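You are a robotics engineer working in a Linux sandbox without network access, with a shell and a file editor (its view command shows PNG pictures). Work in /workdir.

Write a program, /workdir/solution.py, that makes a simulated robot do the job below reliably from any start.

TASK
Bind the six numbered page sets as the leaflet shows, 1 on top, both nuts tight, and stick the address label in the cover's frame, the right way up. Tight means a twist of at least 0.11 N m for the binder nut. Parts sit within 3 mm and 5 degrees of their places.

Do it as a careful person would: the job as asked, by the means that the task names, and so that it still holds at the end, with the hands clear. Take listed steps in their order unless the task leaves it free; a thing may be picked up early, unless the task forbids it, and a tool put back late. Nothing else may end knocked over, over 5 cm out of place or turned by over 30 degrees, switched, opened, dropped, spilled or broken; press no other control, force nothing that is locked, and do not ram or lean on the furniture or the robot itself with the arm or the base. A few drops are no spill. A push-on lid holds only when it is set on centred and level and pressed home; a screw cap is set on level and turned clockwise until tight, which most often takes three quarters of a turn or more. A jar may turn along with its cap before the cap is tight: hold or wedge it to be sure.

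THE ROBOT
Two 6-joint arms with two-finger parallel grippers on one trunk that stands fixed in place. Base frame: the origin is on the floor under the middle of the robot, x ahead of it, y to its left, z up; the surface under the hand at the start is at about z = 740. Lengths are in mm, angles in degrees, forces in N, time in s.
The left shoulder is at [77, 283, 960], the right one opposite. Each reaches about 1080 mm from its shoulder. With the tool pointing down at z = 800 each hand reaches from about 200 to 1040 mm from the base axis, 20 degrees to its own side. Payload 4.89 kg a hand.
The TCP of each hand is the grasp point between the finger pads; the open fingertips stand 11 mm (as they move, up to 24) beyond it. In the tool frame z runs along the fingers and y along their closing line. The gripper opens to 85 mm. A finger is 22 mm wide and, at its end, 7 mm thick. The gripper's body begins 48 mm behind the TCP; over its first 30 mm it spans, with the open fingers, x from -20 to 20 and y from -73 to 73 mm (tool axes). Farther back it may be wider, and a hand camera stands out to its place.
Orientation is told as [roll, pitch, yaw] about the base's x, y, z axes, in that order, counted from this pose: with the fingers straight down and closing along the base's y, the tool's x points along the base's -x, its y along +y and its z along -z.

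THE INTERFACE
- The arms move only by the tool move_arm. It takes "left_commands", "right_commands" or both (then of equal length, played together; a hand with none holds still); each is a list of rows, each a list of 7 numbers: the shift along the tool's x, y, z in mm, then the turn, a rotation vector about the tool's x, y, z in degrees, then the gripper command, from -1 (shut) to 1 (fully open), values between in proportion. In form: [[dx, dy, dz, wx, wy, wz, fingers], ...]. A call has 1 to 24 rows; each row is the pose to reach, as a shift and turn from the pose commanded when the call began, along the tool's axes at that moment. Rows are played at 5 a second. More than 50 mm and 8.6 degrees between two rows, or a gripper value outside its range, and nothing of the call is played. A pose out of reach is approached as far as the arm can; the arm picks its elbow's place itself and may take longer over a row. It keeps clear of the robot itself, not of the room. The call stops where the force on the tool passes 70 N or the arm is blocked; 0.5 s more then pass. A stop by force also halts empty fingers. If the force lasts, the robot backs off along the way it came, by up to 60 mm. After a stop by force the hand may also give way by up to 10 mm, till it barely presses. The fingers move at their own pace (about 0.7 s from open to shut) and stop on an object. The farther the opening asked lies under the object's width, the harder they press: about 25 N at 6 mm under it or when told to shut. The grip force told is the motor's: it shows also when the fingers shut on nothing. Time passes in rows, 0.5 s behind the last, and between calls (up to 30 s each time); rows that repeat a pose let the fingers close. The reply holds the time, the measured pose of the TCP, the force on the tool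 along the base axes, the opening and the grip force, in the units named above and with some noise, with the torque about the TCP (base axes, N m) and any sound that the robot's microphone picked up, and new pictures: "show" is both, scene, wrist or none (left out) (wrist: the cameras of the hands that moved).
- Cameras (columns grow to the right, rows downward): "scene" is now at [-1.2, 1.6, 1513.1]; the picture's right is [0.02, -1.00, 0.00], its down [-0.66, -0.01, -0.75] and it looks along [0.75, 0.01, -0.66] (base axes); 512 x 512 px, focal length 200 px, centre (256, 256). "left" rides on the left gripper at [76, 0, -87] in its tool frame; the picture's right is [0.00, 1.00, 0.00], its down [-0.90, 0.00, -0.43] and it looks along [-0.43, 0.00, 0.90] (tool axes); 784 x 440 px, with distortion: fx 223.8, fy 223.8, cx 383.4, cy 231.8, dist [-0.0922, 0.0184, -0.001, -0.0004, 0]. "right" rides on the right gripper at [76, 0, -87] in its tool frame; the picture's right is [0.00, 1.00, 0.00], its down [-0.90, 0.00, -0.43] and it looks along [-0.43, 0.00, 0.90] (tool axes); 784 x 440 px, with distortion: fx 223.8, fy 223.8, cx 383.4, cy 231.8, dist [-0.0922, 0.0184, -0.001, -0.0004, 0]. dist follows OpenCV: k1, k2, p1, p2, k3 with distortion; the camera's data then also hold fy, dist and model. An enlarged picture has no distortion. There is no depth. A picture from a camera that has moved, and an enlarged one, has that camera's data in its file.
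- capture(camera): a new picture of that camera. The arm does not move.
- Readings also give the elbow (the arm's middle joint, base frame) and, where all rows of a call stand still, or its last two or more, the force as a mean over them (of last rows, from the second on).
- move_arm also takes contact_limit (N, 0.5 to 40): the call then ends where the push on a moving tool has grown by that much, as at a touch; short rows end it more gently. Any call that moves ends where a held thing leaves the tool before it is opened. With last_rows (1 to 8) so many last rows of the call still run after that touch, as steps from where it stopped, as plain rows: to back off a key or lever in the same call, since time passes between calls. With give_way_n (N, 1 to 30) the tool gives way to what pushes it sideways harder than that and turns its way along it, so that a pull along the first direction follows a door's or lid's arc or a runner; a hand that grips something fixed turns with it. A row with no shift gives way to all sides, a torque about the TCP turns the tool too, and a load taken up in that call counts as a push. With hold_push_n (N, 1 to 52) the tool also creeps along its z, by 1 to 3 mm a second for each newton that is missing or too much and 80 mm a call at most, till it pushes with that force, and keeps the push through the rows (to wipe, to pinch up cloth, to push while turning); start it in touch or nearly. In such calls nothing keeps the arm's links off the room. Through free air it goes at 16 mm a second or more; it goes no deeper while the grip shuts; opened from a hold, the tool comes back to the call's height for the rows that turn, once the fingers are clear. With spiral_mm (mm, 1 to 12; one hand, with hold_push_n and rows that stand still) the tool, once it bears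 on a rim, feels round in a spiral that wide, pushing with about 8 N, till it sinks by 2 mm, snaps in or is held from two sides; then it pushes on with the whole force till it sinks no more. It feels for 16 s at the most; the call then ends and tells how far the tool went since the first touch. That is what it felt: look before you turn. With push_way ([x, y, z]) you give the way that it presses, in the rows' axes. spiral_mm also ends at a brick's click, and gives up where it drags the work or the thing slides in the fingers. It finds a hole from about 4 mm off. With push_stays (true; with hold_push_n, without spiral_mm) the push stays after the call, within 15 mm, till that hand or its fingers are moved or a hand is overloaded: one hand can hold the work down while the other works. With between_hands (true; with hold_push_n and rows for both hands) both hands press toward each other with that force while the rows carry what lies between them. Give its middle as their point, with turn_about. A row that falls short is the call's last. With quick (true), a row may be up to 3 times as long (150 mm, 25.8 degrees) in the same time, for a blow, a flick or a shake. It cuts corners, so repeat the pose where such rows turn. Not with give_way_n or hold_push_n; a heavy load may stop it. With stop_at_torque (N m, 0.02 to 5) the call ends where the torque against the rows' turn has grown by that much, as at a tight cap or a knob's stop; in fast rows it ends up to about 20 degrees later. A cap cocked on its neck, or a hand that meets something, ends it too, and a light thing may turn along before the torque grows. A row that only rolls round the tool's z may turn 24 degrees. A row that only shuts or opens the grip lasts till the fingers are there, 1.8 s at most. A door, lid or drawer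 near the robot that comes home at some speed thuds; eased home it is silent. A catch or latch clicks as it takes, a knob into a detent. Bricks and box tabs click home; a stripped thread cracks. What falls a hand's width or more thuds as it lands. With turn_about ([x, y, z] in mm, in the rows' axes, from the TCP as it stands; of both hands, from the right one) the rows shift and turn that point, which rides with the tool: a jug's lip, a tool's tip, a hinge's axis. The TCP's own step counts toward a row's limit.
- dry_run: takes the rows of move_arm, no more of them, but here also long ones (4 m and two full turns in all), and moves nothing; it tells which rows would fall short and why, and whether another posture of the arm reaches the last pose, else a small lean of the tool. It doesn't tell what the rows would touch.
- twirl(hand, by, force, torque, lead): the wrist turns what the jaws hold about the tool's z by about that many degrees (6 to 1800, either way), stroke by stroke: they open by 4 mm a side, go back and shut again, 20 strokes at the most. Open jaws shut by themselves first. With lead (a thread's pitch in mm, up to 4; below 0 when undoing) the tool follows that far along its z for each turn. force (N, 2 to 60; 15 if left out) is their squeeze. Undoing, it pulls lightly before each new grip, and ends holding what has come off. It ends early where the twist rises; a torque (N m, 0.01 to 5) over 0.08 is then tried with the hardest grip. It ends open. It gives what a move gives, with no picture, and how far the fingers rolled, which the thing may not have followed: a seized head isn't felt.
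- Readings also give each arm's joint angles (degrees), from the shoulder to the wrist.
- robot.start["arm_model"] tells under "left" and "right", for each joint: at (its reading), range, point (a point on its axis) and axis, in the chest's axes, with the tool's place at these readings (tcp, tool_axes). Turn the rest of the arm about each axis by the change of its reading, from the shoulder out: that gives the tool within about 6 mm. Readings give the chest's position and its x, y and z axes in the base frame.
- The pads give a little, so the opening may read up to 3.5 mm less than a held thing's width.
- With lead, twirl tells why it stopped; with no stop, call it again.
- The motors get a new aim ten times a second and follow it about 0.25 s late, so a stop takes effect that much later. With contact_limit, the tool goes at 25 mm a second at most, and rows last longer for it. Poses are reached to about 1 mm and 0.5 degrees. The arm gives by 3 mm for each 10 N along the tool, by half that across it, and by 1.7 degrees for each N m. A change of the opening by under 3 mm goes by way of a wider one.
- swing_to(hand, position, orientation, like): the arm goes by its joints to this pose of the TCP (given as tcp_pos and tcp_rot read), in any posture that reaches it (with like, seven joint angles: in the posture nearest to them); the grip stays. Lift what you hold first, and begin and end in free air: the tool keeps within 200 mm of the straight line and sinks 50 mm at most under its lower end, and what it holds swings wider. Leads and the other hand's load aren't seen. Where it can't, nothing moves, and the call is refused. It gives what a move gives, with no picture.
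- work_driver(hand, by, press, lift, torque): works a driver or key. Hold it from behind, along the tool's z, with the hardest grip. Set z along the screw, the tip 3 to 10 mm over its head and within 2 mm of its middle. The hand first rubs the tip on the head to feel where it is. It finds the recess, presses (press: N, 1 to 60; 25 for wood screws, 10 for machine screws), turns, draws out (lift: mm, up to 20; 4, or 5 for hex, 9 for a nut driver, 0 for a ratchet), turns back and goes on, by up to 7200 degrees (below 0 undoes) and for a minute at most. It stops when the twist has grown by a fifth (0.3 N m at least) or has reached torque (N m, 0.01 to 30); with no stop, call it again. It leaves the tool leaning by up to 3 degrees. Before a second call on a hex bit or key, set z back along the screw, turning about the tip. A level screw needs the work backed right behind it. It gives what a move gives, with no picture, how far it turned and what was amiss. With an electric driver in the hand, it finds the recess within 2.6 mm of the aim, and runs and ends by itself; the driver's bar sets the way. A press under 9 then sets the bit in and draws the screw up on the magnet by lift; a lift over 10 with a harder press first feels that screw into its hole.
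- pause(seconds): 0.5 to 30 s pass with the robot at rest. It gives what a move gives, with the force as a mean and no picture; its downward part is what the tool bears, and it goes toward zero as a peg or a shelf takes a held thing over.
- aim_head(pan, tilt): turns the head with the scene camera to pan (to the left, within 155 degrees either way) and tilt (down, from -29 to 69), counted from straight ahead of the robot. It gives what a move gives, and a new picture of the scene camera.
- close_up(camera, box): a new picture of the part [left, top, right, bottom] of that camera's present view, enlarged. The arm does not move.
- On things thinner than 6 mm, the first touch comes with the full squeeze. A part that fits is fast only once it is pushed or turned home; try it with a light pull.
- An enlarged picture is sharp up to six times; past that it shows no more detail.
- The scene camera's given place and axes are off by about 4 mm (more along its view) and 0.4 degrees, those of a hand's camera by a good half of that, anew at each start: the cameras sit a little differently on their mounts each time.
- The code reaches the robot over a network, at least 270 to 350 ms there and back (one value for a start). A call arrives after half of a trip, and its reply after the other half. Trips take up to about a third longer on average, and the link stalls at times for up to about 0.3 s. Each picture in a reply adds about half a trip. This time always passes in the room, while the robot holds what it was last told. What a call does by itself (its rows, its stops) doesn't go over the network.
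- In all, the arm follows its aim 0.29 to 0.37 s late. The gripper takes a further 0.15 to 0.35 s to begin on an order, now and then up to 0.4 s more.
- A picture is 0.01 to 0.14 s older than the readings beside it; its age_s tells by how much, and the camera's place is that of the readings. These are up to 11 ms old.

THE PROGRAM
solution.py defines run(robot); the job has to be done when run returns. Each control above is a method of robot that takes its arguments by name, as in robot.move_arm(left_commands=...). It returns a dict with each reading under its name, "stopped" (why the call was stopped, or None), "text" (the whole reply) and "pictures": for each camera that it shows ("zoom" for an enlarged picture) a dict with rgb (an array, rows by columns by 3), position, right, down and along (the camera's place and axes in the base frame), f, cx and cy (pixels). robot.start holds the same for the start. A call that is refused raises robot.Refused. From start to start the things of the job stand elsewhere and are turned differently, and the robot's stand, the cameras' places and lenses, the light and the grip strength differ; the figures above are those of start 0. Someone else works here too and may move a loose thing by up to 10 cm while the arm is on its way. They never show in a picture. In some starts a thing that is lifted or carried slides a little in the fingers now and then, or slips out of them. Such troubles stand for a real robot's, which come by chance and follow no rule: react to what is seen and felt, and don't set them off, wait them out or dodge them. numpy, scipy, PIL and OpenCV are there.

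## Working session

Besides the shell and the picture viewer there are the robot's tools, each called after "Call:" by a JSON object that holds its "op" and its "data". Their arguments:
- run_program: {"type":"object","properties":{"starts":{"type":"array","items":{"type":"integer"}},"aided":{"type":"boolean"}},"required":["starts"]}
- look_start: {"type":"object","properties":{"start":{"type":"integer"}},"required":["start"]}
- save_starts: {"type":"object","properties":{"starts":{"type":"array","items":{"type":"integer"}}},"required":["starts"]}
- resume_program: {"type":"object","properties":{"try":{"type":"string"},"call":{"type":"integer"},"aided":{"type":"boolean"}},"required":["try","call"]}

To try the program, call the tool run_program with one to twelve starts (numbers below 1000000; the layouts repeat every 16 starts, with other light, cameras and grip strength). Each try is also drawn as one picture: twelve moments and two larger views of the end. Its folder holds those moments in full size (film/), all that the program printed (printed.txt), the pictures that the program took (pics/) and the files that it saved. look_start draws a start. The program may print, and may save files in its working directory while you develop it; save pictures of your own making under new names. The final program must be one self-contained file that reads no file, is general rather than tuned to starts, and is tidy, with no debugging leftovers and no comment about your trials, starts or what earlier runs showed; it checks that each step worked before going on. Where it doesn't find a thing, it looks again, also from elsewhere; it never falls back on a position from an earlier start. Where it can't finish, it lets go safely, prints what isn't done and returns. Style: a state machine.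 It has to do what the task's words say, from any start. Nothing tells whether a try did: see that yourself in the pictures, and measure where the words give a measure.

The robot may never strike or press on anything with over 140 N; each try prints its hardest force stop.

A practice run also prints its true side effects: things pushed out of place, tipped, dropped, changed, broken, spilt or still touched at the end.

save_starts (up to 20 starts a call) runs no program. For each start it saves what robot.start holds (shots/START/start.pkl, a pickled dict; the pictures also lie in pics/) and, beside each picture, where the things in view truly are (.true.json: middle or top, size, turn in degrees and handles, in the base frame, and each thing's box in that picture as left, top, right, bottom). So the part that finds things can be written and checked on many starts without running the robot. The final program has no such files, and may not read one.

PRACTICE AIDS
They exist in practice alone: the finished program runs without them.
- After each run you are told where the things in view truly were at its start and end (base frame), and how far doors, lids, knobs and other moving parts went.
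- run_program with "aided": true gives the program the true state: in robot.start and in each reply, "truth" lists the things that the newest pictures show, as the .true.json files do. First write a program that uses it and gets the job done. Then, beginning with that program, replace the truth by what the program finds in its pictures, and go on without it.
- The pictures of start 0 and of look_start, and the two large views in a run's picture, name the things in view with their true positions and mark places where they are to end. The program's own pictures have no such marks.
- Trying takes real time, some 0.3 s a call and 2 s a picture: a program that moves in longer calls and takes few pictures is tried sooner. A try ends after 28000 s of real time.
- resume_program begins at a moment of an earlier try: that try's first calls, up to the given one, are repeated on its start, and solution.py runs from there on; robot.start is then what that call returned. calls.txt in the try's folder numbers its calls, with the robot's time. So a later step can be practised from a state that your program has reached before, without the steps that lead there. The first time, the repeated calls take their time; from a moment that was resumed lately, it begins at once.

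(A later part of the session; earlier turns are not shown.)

Call:
{"op": "run_program", "data": {"starts": [228,229,230,231,232,233,234,235,236,240,241,242], "aided": true}}

```text
start 228: the program ran to its end; ended at 1222 s after 617 calls; force stops 0; side effects: none; picture: runs/051_start228/film.png
truly, at the start (base frame, mm): red page set middle [755.0, 290.0, 839.0], turned -90.0 degrees; orange page set middle [857.0, 290.0, 851.0], turned -90.0 degrees; yellow page set middle [687.0, 290.0, 831.0], turned -90.0 degrees; green page set middle [823.0, 290.0, 847.0], turned -90.0 degrees; blue page set middle [721.0, 290.0, 835.0], turned -90.0 degrees; purple page set middle [789.0, 290.0, 843.0], turned -90.0 degrees; front cover middle [891.0, 290.0, 846.0], turned -90.0 degrees; address label middle [872.0, -302.0, 815.0], turned -59.0 degrees; clamp bar middle [772.0, -367.0, 744.0], turned -105.0 degrees; binder nut middle [679.0, -270.0, 746.0], turned 58.0 degrees; binder nut middle [678.0, -109.0, 746.0], turned 84.0 degrees; post binder middle [810.0, 0.0, 818.0], turned -90.0 degrees
truly, at the end (base frame, mm): red page set middle [800.0, 0.0, 816.0], turned -92.0 degrees; orange page set middle [799.0, 0.0, 814.0], turned -92.0 degrees; yellow page set middle [799.0, 0.0, 811.0], turned -92.0 degrees; green page set middle [799.0, 0.0, 809.0], turned -92.0 degrees; blue page set middle [800.0, 1.0, 807.0], turned -91.0 degrees; purple page set middle [799.0, 1.0, 804.0], turned -91.0 degrees; front cover middle [809.0, 1.0, 818.0], turned -92.0 degrees; address label middle [794.0, 1.0, 819.0], turned -93.0 degrees; clamp bar middle [870.0, -1.0, 824.0], turned -91.0 degrees; binder nut middle [872.0, 38.0, 834.0],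 turned -13.0 degrees; binder nut middle [870.0, -41.0, 834.0], turned 12.0 degrees
The binder is bound and labelled.

start 229: the program ran to its end; ended at 1258 s after 636 calls; force stops 0; side effects: none; picture: runs/051_start229/film.png
truly, at the start (base frame, mm): red page set middle [755.0, 290.0, 839.0], turned -90.0 degrees; orange page set middle [857.0, 290.0, 851.0], turned -90.0 degrees; yellow page set middle [687.0, 290.0, 831.0], turned -90.0 degrees; green page set middle [823.0, 290.0, 847.0], turned -90.0 degrees; blue page set middle [721.0, 290.0, 835.0], turned -90.0 degrees; purple page set middle [789.0, 290.0, 843.0], turned -90.0 degrees; front cover middle [891.0, 290.0, 846.0], turned -90.0 degrees; address label middle [889.0, -350.0, 815.0], turned -112.0 degrees; clamp bar middle [840.0, -222.0, 744.0], turned -5.0 degrees; binder nut middle [714.0, -103.0, 746.0], turned -109.0 degrees; binder nut middle [653.0, -236.0, 746.0], turned 125.0 degrees; post binder middle [810.0, 0.0, 818.0], turned -90.0 degrees
truly, at the end (base frame, mm): red page set middle [803.0, 1.0, 816.0], turned -90.0 degrees; orange page set middle [803.0, 1.0, 814.0], turned -90.0 degrees; yellow page set middle [803.0, 0.0, 811.0], turned -90.0 degrees; green page set middle [803.0, 0.0, 809.0], turned -90.0 degrees; blue page set middle [803.0, 1.0, 807.0], turned -90.0 degrees; purple page set middle [803.0, 1.0, 804.0], turned -90.0 degrees; front cover middle [811.0, 1.0, 818.0], turned -90.0 degrees; address label middle [796.0, 1.0, 819.0], turned -90.0 degrees; clamp bar middle [873.0, 1.0, 824.0], turned 90.0 degrees; binder nut middle [873.0, -40.0, 834.0], turned 168.0 degrees; binder nut middle [874.0, 40.0, 834.0], turned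 60.0 degrees
The binder is bound and labelled.

start 230: the program ran to its end; ended at 1249 s after 664 calls; force stops 0; side effects: none; picture: runs/051_start230/film.png
truly, at the start (base frame, mm): red page set middle [755.0, 340.0, 839.0], turned -90.0 degrees; orange page set middle [857.0, 340.0, 851.0], turned -90.0 degrees; yellow page set middle [687.0, 340.0, 831.0], turned -90.0 degrees; green page set middle [823.0, 340.0, 847.0], turned -90.0 degrees; blue page set middle [721.0, 340.0, 835.0], turned -90.0 degrees; purple page set middle [789.0, 340.0, 843.0], turned -90.0 degrees; front cover middle [891.0, 340.0, 846.0], turned -90.0 degrees; address label middle [810.0, -345.0, 815.0], turned -94.0 degrees; clamp bar middle [864.0, -174.0, 744.0], turned 7.0 degrees; binder nut middle [826.0, -108.0, 746.0], turned -107.0 degrees; binder nut middle [849.0, -242.0, 746.0], turned -44.0 degrees; post binder middle [810.0, 50.0, 818.0], turned -90.0 degrees
truly, at the end (base frame, mm): red page set middle [802.0, 50.0, 816.0], turned -91.0 degrees; orange page set middle [801.0, 50.0, 814.0], turned -91.0 degrees; yellow page set middle [802.0, 50.0, 811.0], turned -91.0 degrees; green page set middle [801.0, 50.0, 809.0], turned -91.0 degrees; blue page set middle [801.0, 49.0, 807.0], turned -91.0 degrees; purple page set middle [802.0, 49.0, 804.0], turned -91.0 degrees; front cover middle [811.0, 50.0, 818.0], turned -91.0 degrees; address label middle [795.0, 50.0, 819.0], turned -91.0 degrees; clamp bar middle [872.0, 49.0, 824.0], turned -91.0 degrees; binder nut middle [873.0, 89.0, 834.0], turned 137.0 degrees; binder nut middle [871.0, 9.0, 834.0], turned -25.0 degrees
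The binder is bound and labelled.

start 231: the program ran to its end; ended at 1402 s after 712 calls; force stops 0; side effects: none; picture: runs/051_start231/film.png
truly, at the start (base frame, mm): red page set middle [755.0, 340.0, 839.0], turned -90.0 degrees; orange page set middle [857.0, 340.0, 851.0], turned -90.0 degrees; yellow page set middle [687.0, 340.0, 831.0], turned -90.0 degrees; green page set middle [823.0, 340.0, 847.0], turned -90.0 degrees; blue page set middle [721.0, 340.0, 835.0], turned -90.0 degrees; purple page set middle [789.0, 340.0, 843.0], turned -90.0 degrees; front cover middle [891.0, 340.0, 846.0], turned -90.0 degrees; address label middle [771.0, -289.0, 815.0], turned -98.0 degrees; clamp bar middle [705.0, 33.0, 744.0], turned 58.0 degrees; binder nut middle [778.0, -123.0, 746.0], turned 94.0 degrees; binder nut middle [726.0, -78.0, 746.0], turned -35.0 degrees; post binder middle [810.0, 50.0, 818.0], turned -90.0 degrees
truly, at the end (base frame, mm): red page set middle [801.0, 51.0, 816.0], turned -91.0 degrees; orange page set middle [801.0, 51.0, 814.0], turned -91.0 degrees; yellow page set middle [801.0, 51.0, 811.0], turned -91.0 degrees; green page set middle [801.0, 50.0, 809.0], turned -91.0 degrees; blue page set middle [801.0, 51.0, 807.0], turned -91.0 degrees; purple page set middle [801.0, 51.0, 804.0], turned -91.0 degrees; front cover middle [810.0, 50.0, 818.0], turned -91.0 degrees; address label middle [794.0, 49.0, 819.0], turned -92.0 degrees; clamp bar middle [871.0, 49.0, 824.0], turned 89.0 degrees; binder nut middle [872.0, 89.0, 834.0], turned 29.0 degrees; binder nut middle [870.0, 9.0, 834.0], turned -169.0 degrees
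pick_nut: the nut is not between the fingers
The binder is bound and labelled.

start 232: the program ran to its end; ended at 1211 s after 619 calls; force stops 0; side effects: none; picture: runs/051_start232/film.png
truly, at the start (base frame, mm): red page set middle [755.0, 340.0, 839.0], turned -90.0 degrees; orange page set middle [857.0, 340.0, 851.0], turned -90.0 degrees; yellow page set middle [687.0, 340.0, 831.0], turned -90.0 degrees; green page set middle [823.0, 340.0, 847.0], turned -90.0 degrees; blue page set middle [721.0, 340.0, 835.0], turned -90.0 degrees; purple page set middle [789.0, 340.0, 843.0], turned -90.0 degrees; front cover middle [891.0, 340.0, 846.0], turned -90.0 degrees; address label middle [851.0, -256.0, 815.0], turned -104.0 degrees; clamp bar middle [682.0, -250.0, 744.0], turned -51.0 degrees; binder nut middle [889.0, -137.0, 746.0], turned -102.0 degrees; binder nut middle [722.0, -109.0, 746.0], turned 57.0 degrees; post binder middle [810.0, 50.0, 818.0], turned -90.0 degrees
truly, at the end (base frame, mm): red page set middle [802.0, 48.0, 816.0], turned -90.0 degrees; orange page set middle [802.0, 48.0, 814.0], turned -90.0 degrees; yellow page set middle [802.0, 49.0, 811.0], turned -90.0 degrees; green page set middle [802.0, 50.0, 809.0], turned -91.0 degrees; blue page set middle [802.0, 50.0, 807.0], turned -91.0 degrees; purple page set middle [802.0, 50.0, 804.0], turned -91.0 degrees; front cover middle [810.0, 48.0, 818.0], turned -90.0 degrees; address label middle [794.0, 49.0, 819.0], turned -90.0 degrees; clamp bar middle [873.0, 48.0, 824.0], turned 90.0 degrees; binder nut middle [872.0, 9.0, 834.0], turned 125.0 degrees; binder nut middle [873.0, 89.0, 834.0], turned 16.0 degrees
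The binder is bound and labelled.

start 233: the program ran to its end; ended at 1190 s after 636 calls; force stops 0; side effects: none; picture: runs/051_start233/film.png
truly, at the start (base frame, mm): red page set middle [755.0, 290.0, 839.0], turned -90.0 degrees; orange page set middle [857.0, 290.0, 851.0], turned -90.0 degrees; yellow page set middle [687.0, 290.0, 831.0], turned -90.0 degrees; green page set middle [823.0, 290.0, 847.0], turned -90.0 degrees; blue page set middle [721.0, 290.0, 835.0], turned -90.0 degrees; purple page set middle [789.0, 290.0, 843.0], turned -90.0 degrees; front cover middle [891.0, 290.0, 846.0], turned -90.0 degrees; address label middle [874.0, -375.0, 815.0], turned -105.0 degrees; clamp bar middle [712.0, -232.0, 744.0], turned 72.0 degrees; binder nut middle [816.0, -231.0, 746.0], turned -80.0 degrees; binder nut middle [752.0, -391.0, 746.0], turned -8.0 degrees
truly, at the end (base frame, mm): red page set middle [803.0, -1.0, 816.0], turned -90.0 degrees; orange page set middle [803.0, -1.0, 814.0], turned -90.0 degrees; yellow page set middle [803.0, -1.0, 811.0], turned -90.0 degrees; green page set middle [803.0, 1.0, 809.0], turned -90.0 degrees; blue page set middle [802.0, 0.0, 807.0], turned -90.0 degrees; purple page set middle [803.0, 0.0, 804.0], turned -90.0 degrees; front cover middle [812.0, -1.0, 818.0], turned -90.0 degrees; address label middle [796.0, -1.0, 819.0], turned -90.0 degrees; clamp bar middle [874.0, -1.0, 824.0], turned 90.0 degrees; binder nut middle [873.0, -40.0, 834.0], turned -151.0 degrees; binder nut middle [874.0, 40.0, 834.0], turned -76.0 degrees
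The binder is bound and labelled.

start 234: the program ran to its end; ended at 1204 s after 625 calls; force stops 0; side effects: none; picture: runs/051_start234/film.png
truly, at the start (base frame, mm): red page set middle [755.0, 90.0, 839.0], turned -90.0 degrees; orange page set middle [857.0, 90.0, 851.0], turned -90.0 degrees; yellow page set middle [687.0, 90.0, 831.0], turned -90.0 degrees; green page set middle [823.0, 90.0, 847.0], turned -90.0 degrees; blue page set middle [721.0, 90.0, 835.0], turned -90.0 degrees; purple page set middle [789.0, 90.0, 843.0], turned -90.0 degrees; front cover middle [891.0, 90.0, 846.0], turned -90.0 degrees; address label middle [743.0, -595.0, 815.0], turned -75.0 degrees; clamp bar middle [931.0, -78.0, 744.0], turned 104.0 degrees; binder nut middle [843.0, -450.0, 746.0], turned -95.0 degrees; binder nut middle [765.0, -377.0, 746.0], turned 75.0 degrees; post binder middle [810.0, -200.0, 818.0], turned -90.0 degrees
truly, at the end (base frame, mm): red page set middle [802.0, -201.0, 816.0], turned -90.0 degrees; orange page set middle [803.0, -200.0, 814.0], turned -90.0 degrees; yellow page set middle [802.0, -200.0, 811.0], turned -90.0 degrees; green page set middle [802.0, -200.0, 809.0], turned -90.0 degrees; blue page set middle [802.0, -200.0, 807.0], turned -90.0 degrees; purple page set middle [802.0, -200.0, 804.0], turned -90.0 degrees; front cover middle [811.0, -201.0, 818.0], turned -90.0 degrees; address label middle [795.0, -201.0, 819.0], turned -90.0 degrees; clamp bar middle [872.0, -200.0, 824.0], turned -90.0 degrees; binder nut middle [873.0, -241.0, 834.0], turned 171.0 degrees; binder nut middle [873.0, -161.0, 834.0], turned -4.0 degrees
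The binder is bound and labelled.

start 235: the program ran to its end; ended at 1261 s after 655 calls; force stops 0; side effects: none; picture: runs/051_start235/film.png
truly, at the start (base frame, mm): red page set middle [805.0, 240.0, 839.0], turned -90.0 degrees; orange page set middle [907.0, 240.0, 851.0], turned -90.0 degrees; yellow page set middle [737.0, 240.0, 831.0], turned -90.0 degrees; green page set middle [873.0, 240.0, 847.0], turned -90.0 degrees; blue page set middle [771.0, 240.0, 835.0], turned -90.0 degrees; purple page set middle [839.0, 240.0, 843.0], turned -90.0 degrees; front cover middle [941.0, 240.0, 846.0], turned -90.0 degrees; address label middle [751.0, -423.0, 815.0], turned -68.0 degrees; clamp bar middle [940.0, -258.0, 744.0], turned -20.0 degrees; binder nut middle [722.0, -148.0, 746.0], turned -34.0 degrees; binder nut middle [788.0, -271.0, 746.0], turned 89.0 degrees; post binder middle [860.0, -50.0, 818.0], turned -90.0 degrees
truly, at the end (base frame, mm): red page set middle [850.0, -49.0, 816.0], turned -92.0 degrees; orange page set middle [850.0, -49.0, 814.0], turned -91.0 degrees; yellow page set middle [850.0, -48.0, 811.0], turned -91.0 degrees; green page set middle [850.0, -49.0, 809.0], turned -91.0 degrees; blue page set middle [850.0, -49.0, 807.0], turned -91.0 degrees; purple page set middle [851.0, -48.0, 804.0], turned -91.0 degrees; front cover middle [859.0, -49.0, 818.0], turned -92.0 degrees; address label middle [844.0, -50.0, 819.0], turned -92.0 degrees; clamp bar middle [921.0, -51.0, 824.0], turned 89.0 degrees; binder nut middle [921.0, -91.0, 834.0], turned -123.0 degrees; binder nut middle [922.0, -11.0, 834.0], turned 67.0 degrees
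press_label: the left arm fell short
The binder is bound and labelled.

start 236: the program ran to its end; ended at 1368 s after 707 calls; force stops 0; side effects: none; picture: runs/051_start236/film.png
truly, at the start (base frame, mm): red page set middle [755.0, 340.0, 839.0], turned -90.0 degrees; orange page set middle [857.0, 340.0, 851.0], turned -90.0 degrees; yellow page set middle [687.0, 340.0, 831.0], turned -90.0 degrees; green page set middle [823.0, 340.0, 847.0], turned -90.0 degrees; blue page set middle [721.0, 340.0, 835.0], turned -90.0 degrees; purple page set middle [789.0, 340.0, 843.0], turned -90.0 degrees; front cover middle [891.0, 340.0, 846.0], turned -90.0 degrees; address label middle [876.0, -252.0, 815.0], turned -89.0 degrees; clamp bar middle [752.0, -114.0, 744.0], turned 1.0 degrees; binder nut middle [832.0, -223.0, 746.0], turned 29.0 degrees; binder nut middle [716.0, -287.0, 746.0], turned 124.0 degrees; post binder middle [810.0, 50.0, 818.0], turned -90.0 degrees
truly, at the end (base frame, mm): red page set middle [800.0, 51.0, 816.0], turned -91.0 degrees; orange page set middle [800.0, 51.0, 814.0], turned -92.0 degrees; yellow page set middle [800.0, 50.0, 811.0], turned -91.0 degrees; green page set middle [800.0, 50.0, 809.0], turned -91.0 degrees; blue page set middle [800.0, 51.0, 807.0], turned -92.0 degrees; purple page set middle [800.0, 51.0, 804.0], turned -92.0 degrees; front cover middle [809.0, 51.0, 818.0], turned -92.0 degrees; address label middle [793.0, 51.0, 819.0], turned -92.0 degrees; clamp bar middle [871.0, 49.0, 824.0], turned 89.0 degrees; binder nut middle [870.0, 9.0, 835.0], turned -14.0 degrees; binder nut middle [872.0, 89.0, 835.0], turned 80.0 degrees
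The binder is bound and labelled.

start 240: the program ran to its end; ended at 1228 s after 628 calls; force stops 0; side effects: none; picture: runs/051_start240/film.png
truly, at the start (base frame, mm): red page set middle [755.0, 290.0, 839.0], turned -90.0 degrees; orange page set middle [857.0, 290.0, 851.0], turned -90.0 degrees; yellow page set middle [687.0, 290.0, 831.0], turned -90.0 degrees; green page set middle [823.0, 290.0, 847.0], turned -90.0 degrees; blue page set middle [721.0, 290.0, 835.0], turned -90.0 degrees; purple page set middle [789.0, 290.0, 843.0], turned -90.0 degrees; front cover middle [891.0, 290.0, 846.0], turned -90.0 degrees; address label middle [882.0, -410.0, 815.0], turned -88.0 degrees; clamp bar middle [695.0, -38.0, 744.0], turned -96.0 degrees; binder nut middle [956.0, -254.0, 746.0], turned -116.0 degrees; binder nut middle [714.0, -234.0, 746.0], turned 123.0 degrees; post binder middle [810.0, 0.0, 818.0], turned -90.0 degrees
truly, at the end (base frame, mm): red page set middle [800.0, 0.0, 816.0], turned -91.0 degrees; orange page set middle [801.0, 1.0, 814.0], turned -91.0 degrees; yellow page set middle [801.0, 0.0, 811.0], turned -91.0 degrees; green page set middle [802.0, 0.0, 809.0], turned -91.0 degrees; blue page set middle [802.0, 1.0, 807.0], turned -91.0 degrees; purple page set middle [802.0, 1.0, 804.0], turned -91.0 degrees; front cover middle [811.0, 0.0, 818.0], turned -91.0 degrees; address label middle [795.0, -1.0, 819.0], turned -91.0 degrees; clamp bar middle [872.0, 0.0, 824.0], turned -90.0 degrees; binder nut middle [872.0, -41.0, 834.0], turned 179.0 degrees; binder nut middle [873.0, 39.0, 834.0], turned 58.0 degrees
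pick_nut: the nut is not between the fingers
The binder is bound and labelled.

start 241: the program ran to its end; ended at 1382 s after 687 calls; force stops 0; side effects: none; picture: runs/051_start241/film.png
truly, at the start (base frame, mm): red page set middle [805.0, 390.0, 839.0], turned -90.0 degrees; orange page set middle [907.0, 390.0, 851.0], turned -90.0 degrees; yellow page set middle [737.0, 390.0, 831.0], turned -90.0 degrees; green page set middle [873.0, 390.0, 847.0], turned -90.0 degrees; blue page set middle [771.0, 390.0, 835.0], turned -90.0 degrees; purple page set middle [839.0, 390.0, 843.0], turned -90.0 degrees; front cover middle [941.0, 390.0, 846.0], turned -90.0 degrees; address label middle [835.0, -320.0, 815.0], turned -69.0 degrees; clamp bar middle [1001.0, 57.0, 744.0], turned 109.0 degrees; binder nut middle [751.0, -171.0, 746.0], turned -49.0 degrees; binder nut middle [740.0, -16.0, 746.0], turned -126.0 degrees; post binder middle [860.0, 100.0, 818.0], turned -90.0 degrees
truly, at the end (base frame, mm): red page set middle [850.0, 101.0, 816.0], turned -91.0 degrees; orange page set middle [851.0, 101.0, 814.0], turned -91.0 degrees; yellow page set middle [851.0, 100.0, 811.0], turned -91.0 degrees; green page set middle [851.0, 100.0, 809.0], turned -91.0 degrees; blue page set middle [851.0, 101.0, 807.0], turned -91.0 degrees; purple page set middle [851.0, 101.0, 804.0], turned -91.0 degrees; front cover middle [860.0, 100.0, 818.0], turned -91.0 degrees; address label middle [844.0, 99.0, 819.0], turned -91.0 degrees; clamp bar middle [922.0, 99.0, 824.0], turned 89.0 degrees; binder nut middle [922.0, 139.0, 834.0], turned -104.0 degrees; binder nut middle [921.0, 59.0, 834.0], turned 164.0 degrees
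The binder is bound and labelled.

start 242: the program ran to its end; ended at 1216 s after 620 calls; force stops 0; side effects: none; picture: runs/051_start242/film.png
truly, at the start (base frame, mm): red page set middle [755.0, 340.0, 839.0], turned -90.0 degrees; orange page set middle [857.0, 340.0, 851.0], turned -90.0 degrees; yellow page set middle [687.0, 340.0, 831.0], turned -90.0 degrees; green page set middle [823.0, 340.0, 847.0], turned -90.0 degrees; blue page set middle [721.0, 340.0, 835.0], turned -90.0 degrees; purple page set middle [789.0, 340.0, 843.0], turned -90.0 degrees; front cover middle [891.0, 340.0, 846.0], turned -90.0 degrees; address label middle [856.0, -332.0, 815.0], turned -94.0 degrees; clamp bar middle [688.0, 8.0, 744.0], turned -98.0 degrees; binder nut middle [933.0, -110.0, 746.0], turned -97.0 degrees; binder nut middle [792.0, -148.0, 746.0], turned 69.0 degrees; post binder middle [810.0, 50.0, 818.0], turned -90.0 degrees
truly, at the end (base frame, mm): red page set middle [801.0, 50.0, 816.0], turned -91.0 degrees; orange page set middle [801.0, 50.0, 814.0], turned -91.0 degrees; yellow page set middle [801.0, 50.0, 811.0], turned -91.0 degrees; green page set middle [801.0, 49.0, 809.0], turned -91.0 degrees; blue page set middle [801.0, 49.0, 807.0], turned -91.0 degrees; purple page set middle [801.0, 50.0, 804.0], turned -91.0 degrees; front cover middle [810.0, 50.0, 818.0], turned -91.0 degrees; address label middle [794.0, 50.0, 819.0], turned -90.0 degrees; clamp bar middle [872.0, 48.0, 824.0], turned -91.0 degrees; binder nut middle [872.0, 89.0, 834.0], turned 146.0 degrees; binder nut middle [871.0, 9.0, 834.0], turned -4.0 degrees
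The binder is bound and labelled.
```

```bash
cd /workdir; ls; cat mk.sh; wc -l src/*; ls -d */ | head -50
```

```text
dev
mk.sh
pics
runs
shots
solution.py
src
start0
#!/bin/bash
# mk.sh [run_folder call]  -> dev build, optionally resuming
cd /workdir; cat src/a_base.py src/b_vision.py src/c_rig.py src/d_job.py src/z_dev.py > solution.py
if [ -n "$1" ]; then L=$(grep "^$2 " runs/$1/states.txt | tail -1 | cut -d' ' -f2-); echo "RESUME = ($2, $L)" >> solution.py; fi
python3 -c "import ast;ast.parse(open('/workdir/solution.py').read())"
  251 src/a_base.py
  312 src/b_vision.py
  216 src/c_rig.py
  834 src/d_job.py
   61 src/z_dev.py
 1674 total
dev/
pics/
runs/
shots/
src/
start0/
```

```bash
cd /workdir; cat src/a_base.py src/c_rig.py
```

```text
"""Bind six numbered page sets in a post binder and stick the address label on its cover.

Lengths are in mm, angles in degrees, forces in N and torques in N m, all in the base frame.
"""
import itertools
import math
from collections import Counter, namedtuple

import cv2
import numpy as np
from scipy.optimize import least_squares
from scipy.spatial.transform import Rotation

X, Y, Z = np.eye(3)
LEFT, RIGHT = "left", "right"

# The robot.
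SHOULDER = {LEFT: np.array([60.0, 420.0, 960.0]), RIGHT: np.array([60.0, -420.0, 960.0])}
WRIST_ASIDE = {LEFT: -134.0, RIGHT: 134.0}
ARM_LENGTH = 817.0
ARM_FOLDED = 290.0
SPIN_LIMIT = 171.0
FINGERS_DOWN = np.diag([-1.0, 1.0, -1.0])
FINGERTIP = 23.5                    # beyond the TCP, with the fingers nearly shut
CAMERA_AT = np.array([76.0, 0.0, -87.0])
CAMERA_AXES = np.array([[0.0, -0.9026, -0.4305], [1.0, 0.0, 0.0], [0.0, -0.4305, 0.9026]])
WATCHING = (-150, 240, 30)          # spin, distance and least tilt of a hand that watches the posts

# Heights at the workplace, and the parts' sizes.
TABLE = 740.0
TABLE_EDGE = 272.0                  # in front of the posts
BACK_COVER = 802.0
POST_RIM = 834.3                    # where a post's rounded tip begins
POST_TOP = 836.0
POST_BEHIND = 62.0                  # from the binder's middle
POST_ASIDE = 40.0
SHEET_THICK = 2.45
SHEET_DEPTH = 148.0
HOLE_INSET = 12.0
COVER_TOP = 819.3
FRAME_AHEAD = 78.0                  # from the posts
SLOT_PITCH, SLOT_RISE, FIRST_SLOT_TOP = 34.0, 4.0, 896.0
TAB_HEIGHT = 18.0
BAR_THICK, BAR_WIDTH = 9.0, 18.0
NUT_THICK, NUT_WIDTH = 13.0, 23.5
NUT_START = 833.0                   # a nut's underside where the thread begins
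THREAD_PITCH = 0.8
LABEL_ON_FEEDER = 816.0
TIGHT = 0.11                        # the twist asked for
WELL_TIGHT = 0.16                   # the twist aimed at, as far as the grip bears it

# The sheets in the leaflet's order. Colours are the log ratios red/green and blue/green
# and the log brightness over the table's.
Sheet = namedtuple("Sheet", "name tab_aside colour")
SHEETS = (
    Sheet("page set 6", -87.5, (0.20, 0.27, 0.55)),
    Sheet("page set 5", -52.5, (-0.21, 0.20, 0.55)),
    Sheet("page set 4", -17.5, (-0.22, -0.32, 0.45)),
    Sheet("page set 3", 17.5, (0.10, -0.63, 0.45)),
    Sheet("page set 2", 52.5, (0.31, -0.53, 0.40)),
    Sheet("page set 1", 87.5, (0.52, -0.11, 0.25)),
    Sheet("front cover", None, (-0.20, 0.27, -0.45)),
)


class Setback(Exception):
    """A step did not work out."""


# ---------------------------------------------------------------- geometry

def vec(*values):
    return np.array(values, float)


def norm(vector):
    return float(np.linalg.norm(vector))


def turn(axis, degrees):
    return Rotation.from_rotvec(axis * math.radians(degrees)).as_matrix()


def turn_vector(matrix):
    return np.degrees(Rotation.from_matrix(matrix).as_rotvec())


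def bearing(vector):
    return math.degrees(math.atan2(vector[1], vector[0]))


def stages(start, end, size):
    """Even steps of at most a size that lead from start to end."""
    return list(np.linspace(start, end, math.ceil(abs(end - start) / size) + 1)[1:])


def polyline(corners, step=20.0):
    return [point for a, b in zip(corners, corners[1:]) for point in np.linspace(a, b, int(norm(b - a) / step) + 2)]


class Pose(namedtuple("Pose", "p R")):
    """A position and the three axes, as columns, of a hand or a thing."""

    def __matmul__(self, other):
        return Pose(self.p + self.R @ other.p, self.R @ other.R)

    def inverse(self):
        return Pose(-self.R.T @ self.p, self.R.T)

    def at(self, *local):
        return self.p + self.R @ local

    def moved(self, shift):
        return Pose(self.p + shift, self.R)

    def toward(self, goal, share):
        return Pose(self.p + share * (goal.p - self.p), self.R @ turn(turn_vector(self.R.T @ goal.R), share))

    def at_height(self, z):
        return self.moved((z - self.p[2]) * Z)

    @property
    def yaw(self):
        return bearing(self.R[:, 0])


def level(x=0.0, y=0.0, z=0.0, yaw=0.0):
    return Pose(vec(x, y, z), turn(Z, yaw))


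def tool_axes(heading, tilt, spin):
    """Fingers tilted from straight down toward heading; spin 0 puts the camera on the underside."""
    return turn(Z, heading) @ turn(Y, -tilt) @ turn(Z, spin) @ FINGERS_DOWN


def other(hand):
    return LEFT if hand == RIGHT else RIGHT


def outward(hand, point):
    return bearing(point - SHOULDER[hand])


def posture(hand, pose):
    """The reach that the arm has to spare at a pose, its last joint's angle and where its forearm ends."""
    wrist = pose.at(0, 0, -242) - SHOULDER[hand]
    aside = WRIST_ASIDE[hand]
    swing = math.atan2(wrist[1], wrist[0]) - math.asin(aside / max(norm(wrist[:2]), 200))
    across = vec(-math.sin(swing), math.cos(swing), 0)
    link = np.cross(across, pose.R[:, 2])
    link /= norm(link)
    forearm = wrist + 100 * link - aside * across
    return ARM_LENGTH - norm(forearm), -bearing(pose.R.T @ link), SHOULDER[hand] + forearm


def reachable(hand, pose, spare=4.0):
    reach, spin, _ = posture(hand, pose)
    return spare <= reach <= ARM_LENGTH - ARM_FOLDED and abs(spin) <= SPIN_LIMIT


def within_reach(hand, pose):
    """The pose, drawn toward the shoulder as far as the arm needs."""
    inward = -turn(Z, outward(hand, pose.p)) @ X
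    for _ in range(4):
        pose = pose.moved(inward * max(0.0, 10 - posture(hand, pose)[0]))
    return pose


def between(hand, start, end, step=45.0):
    """Rows from start to end, going the way round that the last joint allows."""
    spin_a, spin_b = posture(hand, start)[1], posture(hand, end)[1]
    unspun = start.R @ turn(Z, -spin_a)
    swing = turn_vector(unspun.T @ end.R @ turn(Z, -spin_b))
    angle = norm(swing + (spin_b - spin_a) * Z)
    count = max(1, math.ceil(norm(end.p - start.p) / step), math.ceil(angle / 8.3))
    return [Pose(start.p + (end.p - start.p) * t,
                 unspun @ turn(swing, t) @ turn(Z, spin_a + (spin_b - spin_a) * t))
            for t in np.arange(1, count + 1) / count]


def route(hand, start, ways, step=45.0):
    return [row for a, b in zip([start, *ways], ways) for row in between(hand, a, b, step)]


def hand_spheres(opening):
    """The hand's shape as rows of x, y, z and radius in the tool frame."""
    pad = opening / 2
    knuckle = vec(pad + 25, -27 - pad ** 2 / 140)
    elbow = vec(55.5 + pad / 4, -63.5 - pad / 2)
    finger = [(x, pad + 4, z, 4) for x in (-7, 7) for z in (19, 8, -3)]
    finger += [(x, y, z, 7) for x in (-7, 7) for y, z in ((pad + 9, -16), knuckle, (knuckle + elbow) / 2, elbow)]
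    finger.append((0, 22, -62, 22))
    body = [(0, 0, z, 42) for z in range(-105, -280, -35)] + [(81, 0, -97, 31), (48, 0, -110, 22)]
    return np.array(finger + [(x, -y, z, r) for x, y, z, r in finger] + body, float)


class Box(namedtuple("Box", "pose half")):
    """An obstacle."""

    def gap(self, centres, radii):
        beyond = np.abs((centres - self.pose.p) @ self.pose.R) - self.half
        distance = np.linalg.norm(beyond.clip(0), axis=1) + beyond.max(axis=1).clip(None, 0)
        return float((distance - radii).min())


def block(pose, back, front, aside, top, bottom=TABLE):
    """An upright obstacle, measured from a pose."""
    middle = (pose @ level((back + front) / 2)).at_height((bottom + top) / 2)
    return Box(middle, vec((back - front) / 2, aside, (top - bottom) / 2))


def clearance(poses, spheres, boxes):
    """The smallest gap between a hand at these poses and the obstacles or the table."""
    centres = np.vstack([pose.p + spheres[:, :3] @ pose.R.T for pose in poses])
    radii = np.tile(spheres[:, 3], len(poses))
    over_table = (centres[:, 2] - radii - TABLE)[radii > 10].min(initial=99)
    return min([over_table] + [box.gap(centres, radii) for box in boxes])


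def pinch(tilt, spin):
    """The hand's pose for holding a flat part, counted from the middle of the part's underside."""
    axes = tool_axes(0, tilt, spin)
    tip = vec(min(6, tilt / 4), 0, 1.8 + 11 * math.sin(math.radians(tilt)))
    return Pose(tip - FINGERTIP * axes[:, 2], axes)


def rolling(point, heading, tilt):
    """The hand's pose for rolling a nut over about a point between the fingertips."""
    axes = tool_axes(heading, tilt, 0)
    return Pose(point - (FINGERTIP - 4.5) * axes[:, 2], axes)


def label_grip(tilt):
    """The hand's pose for holding the label by its near right corner, counted from the label's middle."""
    axes = tool_axes(0, tilt, 90)
    return Pose(vec(-11.3, -45.5, -0.7) - 30 * axes[:, 2], axes)


def pressing(point, axes):
    """The hand's pose with the lowest edge of its shut fingertips at a point."""
    lowest = -np.sign(axes[2].round(2)) * (11, 7, 0) + FINGERTIP * Z
    return Pose(point - axes @ lowest, axes)


def corridor(hand, pose, way=Z):
    """Poses that lead from a grasp into free air: first along a way, then up."""
    out = pose.moved(55 * way / way[2])
    higher = [within_reach(hand, out.at_height(pose.p[2] + rise)) for rise in (105, 150)]
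    return [pose, pose.moved(20 * way), within_reach(hand, out), *higher]


# ---------------------------------------------------------------- arms and cameras

class Rig:
    """The robot's controls in terms of poses, with what is known to stand in the way."""

    def __init__(self, robot):
        self.robot = robot
        self.now = robot.start
        self.lens = dict(robot.start["pictures"])
        self.table = {camera: table_colour(log_colours(data)) for camera, data in self.lens.items()}
        self.mount = {LEFT: level(), RIGHT: level()}
        self.head_shift = np.zeros(3)   # what the head camera's given place is off by
        self.opening = {LEFT: 85.0, RIGHT: 85.0}
        self.aim = {hand: self.pose(hand) for hand in (LEFT, RIGHT)}    # the commanded poses
        self.obstacles = {}

    def call(self, control, **arguments):
        try:
            self.now = {**self.now, **getattr(self.robot, control)(**arguments)}
        except self.robot.Refused as refusal:
            raise Setback(f"{control} was refused: {refusal}") from refusal
        return self.now

    def pose(self, hand):
        axes = Rotation.from_euler("xyz", self.now[hand + "_tcp_rot"], degrees=True).as_matrix()
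        return Pose(vec(*self.now[hand + "_tcp_pos"]), axes @ FINGERS_DOWN)

    def width(self, hand):
        return self.now[hand + "_width"]

    def force(self, hand):
        return vec(*self.now[hand + "_contact_force"])

    def torque(self, hand, about):
        lever = (self.pose(hand).p - about) / 1000
        return vec(*self.now[hand + "_ft_torque"]) + np.cross(lever, self.force(hand))

    def twist(self, hand, about):
        """The torque about the upright through a point, as the mean of several readings."""
        readings = [self.torque(hand, about)[2]]
        for _ in range(3):
            self.call("pause", seconds=0.5)
            readings.append(self.torque(hand, about)[2])
        return float(np.mean(readings))

    def play(self, hand, poses, **options):
        """Pass through poses that are a row apart. Returns why the arm stopped early, or None."""
        for first in range(0, len(poses), 24):
            batch = poses[first:first + 24]
            steps = [self.aim[hand].inverse() @ pose for pose in batch]
            rows = [[float(v) for v in (*step.p, *turn_vector(step.R), self.opening[hand] / 42.5 - 1)]
                    for step in steps]
            stopped = self.call("move_arm", **{hand + "_commands": rows}, **options)["stopped"]
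            if stopped or "hold_push_n" in options:
                self.aim[hand] = self.pose(hand)
            else:
                self.track(hand, batch[-1])
                if norm(self.pose(hand).p - batch[-1].p) > 15:
                    raise Setback(f"the {hand} arm fell short")
            if stopped:
                return stopped
        return None

    def track(self, hand, goal):
        """Keep the commanded pose true to the measured one, unless a load bends the arm."""
        bent = norm(self.force(hand)) > 3.5
        self.aim[hand] = goal.toward(self.pose(hand), 0 if bent else 0.3 if self.arrived(hand, goal) else 1)

    def arrived(self, hand, goal):
        miss = goal.inverse() @ self.pose(hand)
        return norm(miss.p) < 2.5 and norm(turn_vector(miss.R)) < 1.2

    def follow(self, hand, poses, **options):
        """Pass through poses where nothing should stop the arm."""
        stopped = self.play(hand, poses, **options)
        if stopped:
            raise Setback(stopped)

    def move(self, hand, *ways, step=45.0, rest=0):
        self.follow(hand, route(hand, self.aim[hand], ways, step) + [ways[-1]] * rest)

    def shift(self, hand, by, **options):
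        self.move(hand, self.aim[hand].moved(by), **options)

    def touch(self, hand, goal, limit, step=3.0):
        """Move gently toward a goal until something is met. Returns the way left then, else None."""
        start = self.aim[hand]
        if not self.play(hand, route(hand, start, [goal], step), contact_limit=limit):
            return None
        way = goal.p - start.p
        share = (self.pose(hand).p - start.p) @ way / (way @ way)
        self.aim[hand] = start.toward(goal, share)
        return (1 - share) * norm(way)

    def lower(self, hand, depth, limit, step=3.0):
        return self.touch(hand, self.aim[hand].moved(-depth * Z), limit, step)

    def settle(self, hand, goal, point):
        """Go to a pose in free air, making up for the arm's sideways error at a point of the tool frame."""
        if self.touch(hand, goal, 4, step=5) is not None:
            raise Setback("the part in hand met something")
        for _ in range(3):
            error = (goal.at(*point) - self.pose(hand).at(*point)) * (1, 1, 0)
            if norm(error) < 0.55 or norm(self.force(hand)) > 3.5:
                break
            self.shift(hand, error)
        NOTE("settled", goal.at(*point) - self.pose(hand).at(*point))

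    def pushing(self, hand, force):
        """The options for a call in which the hand keeps pushing straight down."""
        return {"hold_push_n": force, "push_way": [float(v) for v in -self.aim[hand].R[2]]}

    def wipe(self, hand, ways, force):
        """Slide the hand along a surface that it presses on."""
        rows = [self.aim[hand]] * 3 + route(hand, self.aim[hand], ways, 6)
        for first in range(0, len(rows), 24):
            batch = [row.at_height(self.aim[hand].p[2]) for row in rows[first:first + 24]]
            self.follow(hand, batch, **self.pushing(hand, force))

    def feel_for_hole(self, hand):
        self.play(hand, [self.aim[hand]] * 3, spiral_mm=4, **self.pushing(hand, 6))
        NOTE(self.now["text"][-400:])

    def fingers(self, hand, opening):
        self.opening[hand] = opening
        self.call("move_arm", **{hand + "_commands": [[0, 0, 0, 0, 0, 0, opening / 42.5 - 1]] * 2})
        return self.width(hand)

    def room(self, poses, opening, load=()):
        """The clearance of a hand at these poses; load holds spheres for what it carries."""
        return clearance(poses, np.vstack([hand_spheres(opening), *load]), self.obstacles.values())

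    def in_sight(self, pose, point):
        """Whether the camera of a hand at this pose has a free view of a point."""
        line = np.array(polyline([pose.at(*CAMERA_AT), point], 8))
        return all(box.gap(line, 3) > 0 for box in self.obstacles.values())

    def travel(self, hand, goal, load=()):
        """Go to a pose by the simplest way that keeps clear of the obstacles."""
        start, home = self.aim[hand], self.home(hand)

        def raised(pose, height, back=0.0):
            return within_reach(hand, pose.at_height(max(pose.p[2], height)).moved(-back * X))

        def spare(ways):
            return self.room(route(hand, start, ways, 30), self.opening[hand], load)

        choices = [[goal]] + [[raised(start, height, back), raised(goal, height, back), goal]
                              for height, back in ((930, 0), (1000, 60), (1080, 150))]
        choices.append([raised(start, 1080, 150), home, raised(goal, 1080, 150), goal])
        wanted = min(25, self.room([start, goal], self.opening[hand], load) - 2)
        ways = max(choices, key=lambda ways: min(wanted, spare(ways)))
        self.move(hand, *[within_reach(hand, row) for row in route(hand, start, ways, 40)[:-1]], goal)

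    def home(self, hand):
        """Where a hand waits, out of the other's way and of the head camera's view."""
        return Pose(vec(560, SHOULDER[hand][1], 1220), tool_axes(0, 0, 0))

    def park(self, *hands):
        for hand in hands:
            if norm(self.pose(hand).p - self.home(hand).p) > 20:
                self.travel(hand, self.home(hand))

    def withdraw(self, hand):
        """Let go, and draw the hand back along its fingers and up into free air."""
        if self.pose(hand).p[2] < 940:
            if self.opening[hand] == 0 and self.width(hand) > 0.6:
                self.fingers(hand, self.width(hand) + 12)
            start = self.aim[hand]
            back = within_reach(hand, start @ level(z=-45))
            self.move(hand, back, within_reach(hand, back.moved(70 * Z)), step=15)

    def viewpoint(self, hand, point, spin, distance, least_tilt):
        """A pose from which the hand's camera looks at a point."""
        sight = CAMERA_AXES @ vec(0, -0.087, 0.996)
        for farther, tilt in itertools.product((0, 40, 80, 160), range(least_tilt, 60, 3)):
            axes = tool_axes(outward(hand, point), tilt, spin)
            pose = Pose(point - axes @ (CAMERA_AT + (distance + farther) * sight), axes)
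            if reachable(hand, pose, 15) and self.room([pose], 85) > 15:
                return pose
        return None

    def visit(self, hand, point, *view):
        """Bring a hand, open, to look at a point, with the other one out of the way. Returns whether it could."""
        pose = self.viewpoint(hand, point, *view)
        if pose:
            self.park(other(hand))
            self.opening[hand] = 85.0
            self.travel(hand, pose)
        return pose is not None

    def aim_head(self, pan, tilt):
        self.lens["scene"] = self.call("aim_head", pan=pan, tilt=tilt)["pictures"]["scene"]

    def look(self, camera, point, radius):
        """An enlarged picture of what lies within a radius of a point."""
        lens = self.lens[camera]
        if camera == "scene":
            eye = Pose(vec(*lens["position"]), np.column_stack([lens["right"], lens["down"], lens["along"]]))
            eye = eye.moved(self.head_shift)
        else:
            self.call("pause", seconds=0.5)
            eye = self.pose(camera) @ Pose(CAMERA_AT, CAMERA_AXES) @ self.mount[camera]
        local = eye.inverse().at(*point)
        slope = local[:2] / local[2]
        k1, k2 = lens.get("dist", (0, 0))[:2]
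        square = min(slope @ slope, 3.0)
        middle = vec(lens["cx"], lens["cy"]) + lens["f"] * slope * (1 + k1 * square + k2 * square ** 2)
        size = vec(*lens["rgb"].shape[1::-1])
        half = size * np.clip(lens["f"] * radius / local[2] / size[1], 1 / 12, 0.498)
        middle = middle.clip(half, size - half)
        box = [int(round(v)) for v in (*(middle - half), *(middle + half))]
        data = self.call("close_up", camera=camera, box=box)["pictures"]["zoom"]
        return Picture(data, eye, self.table[camera])
```

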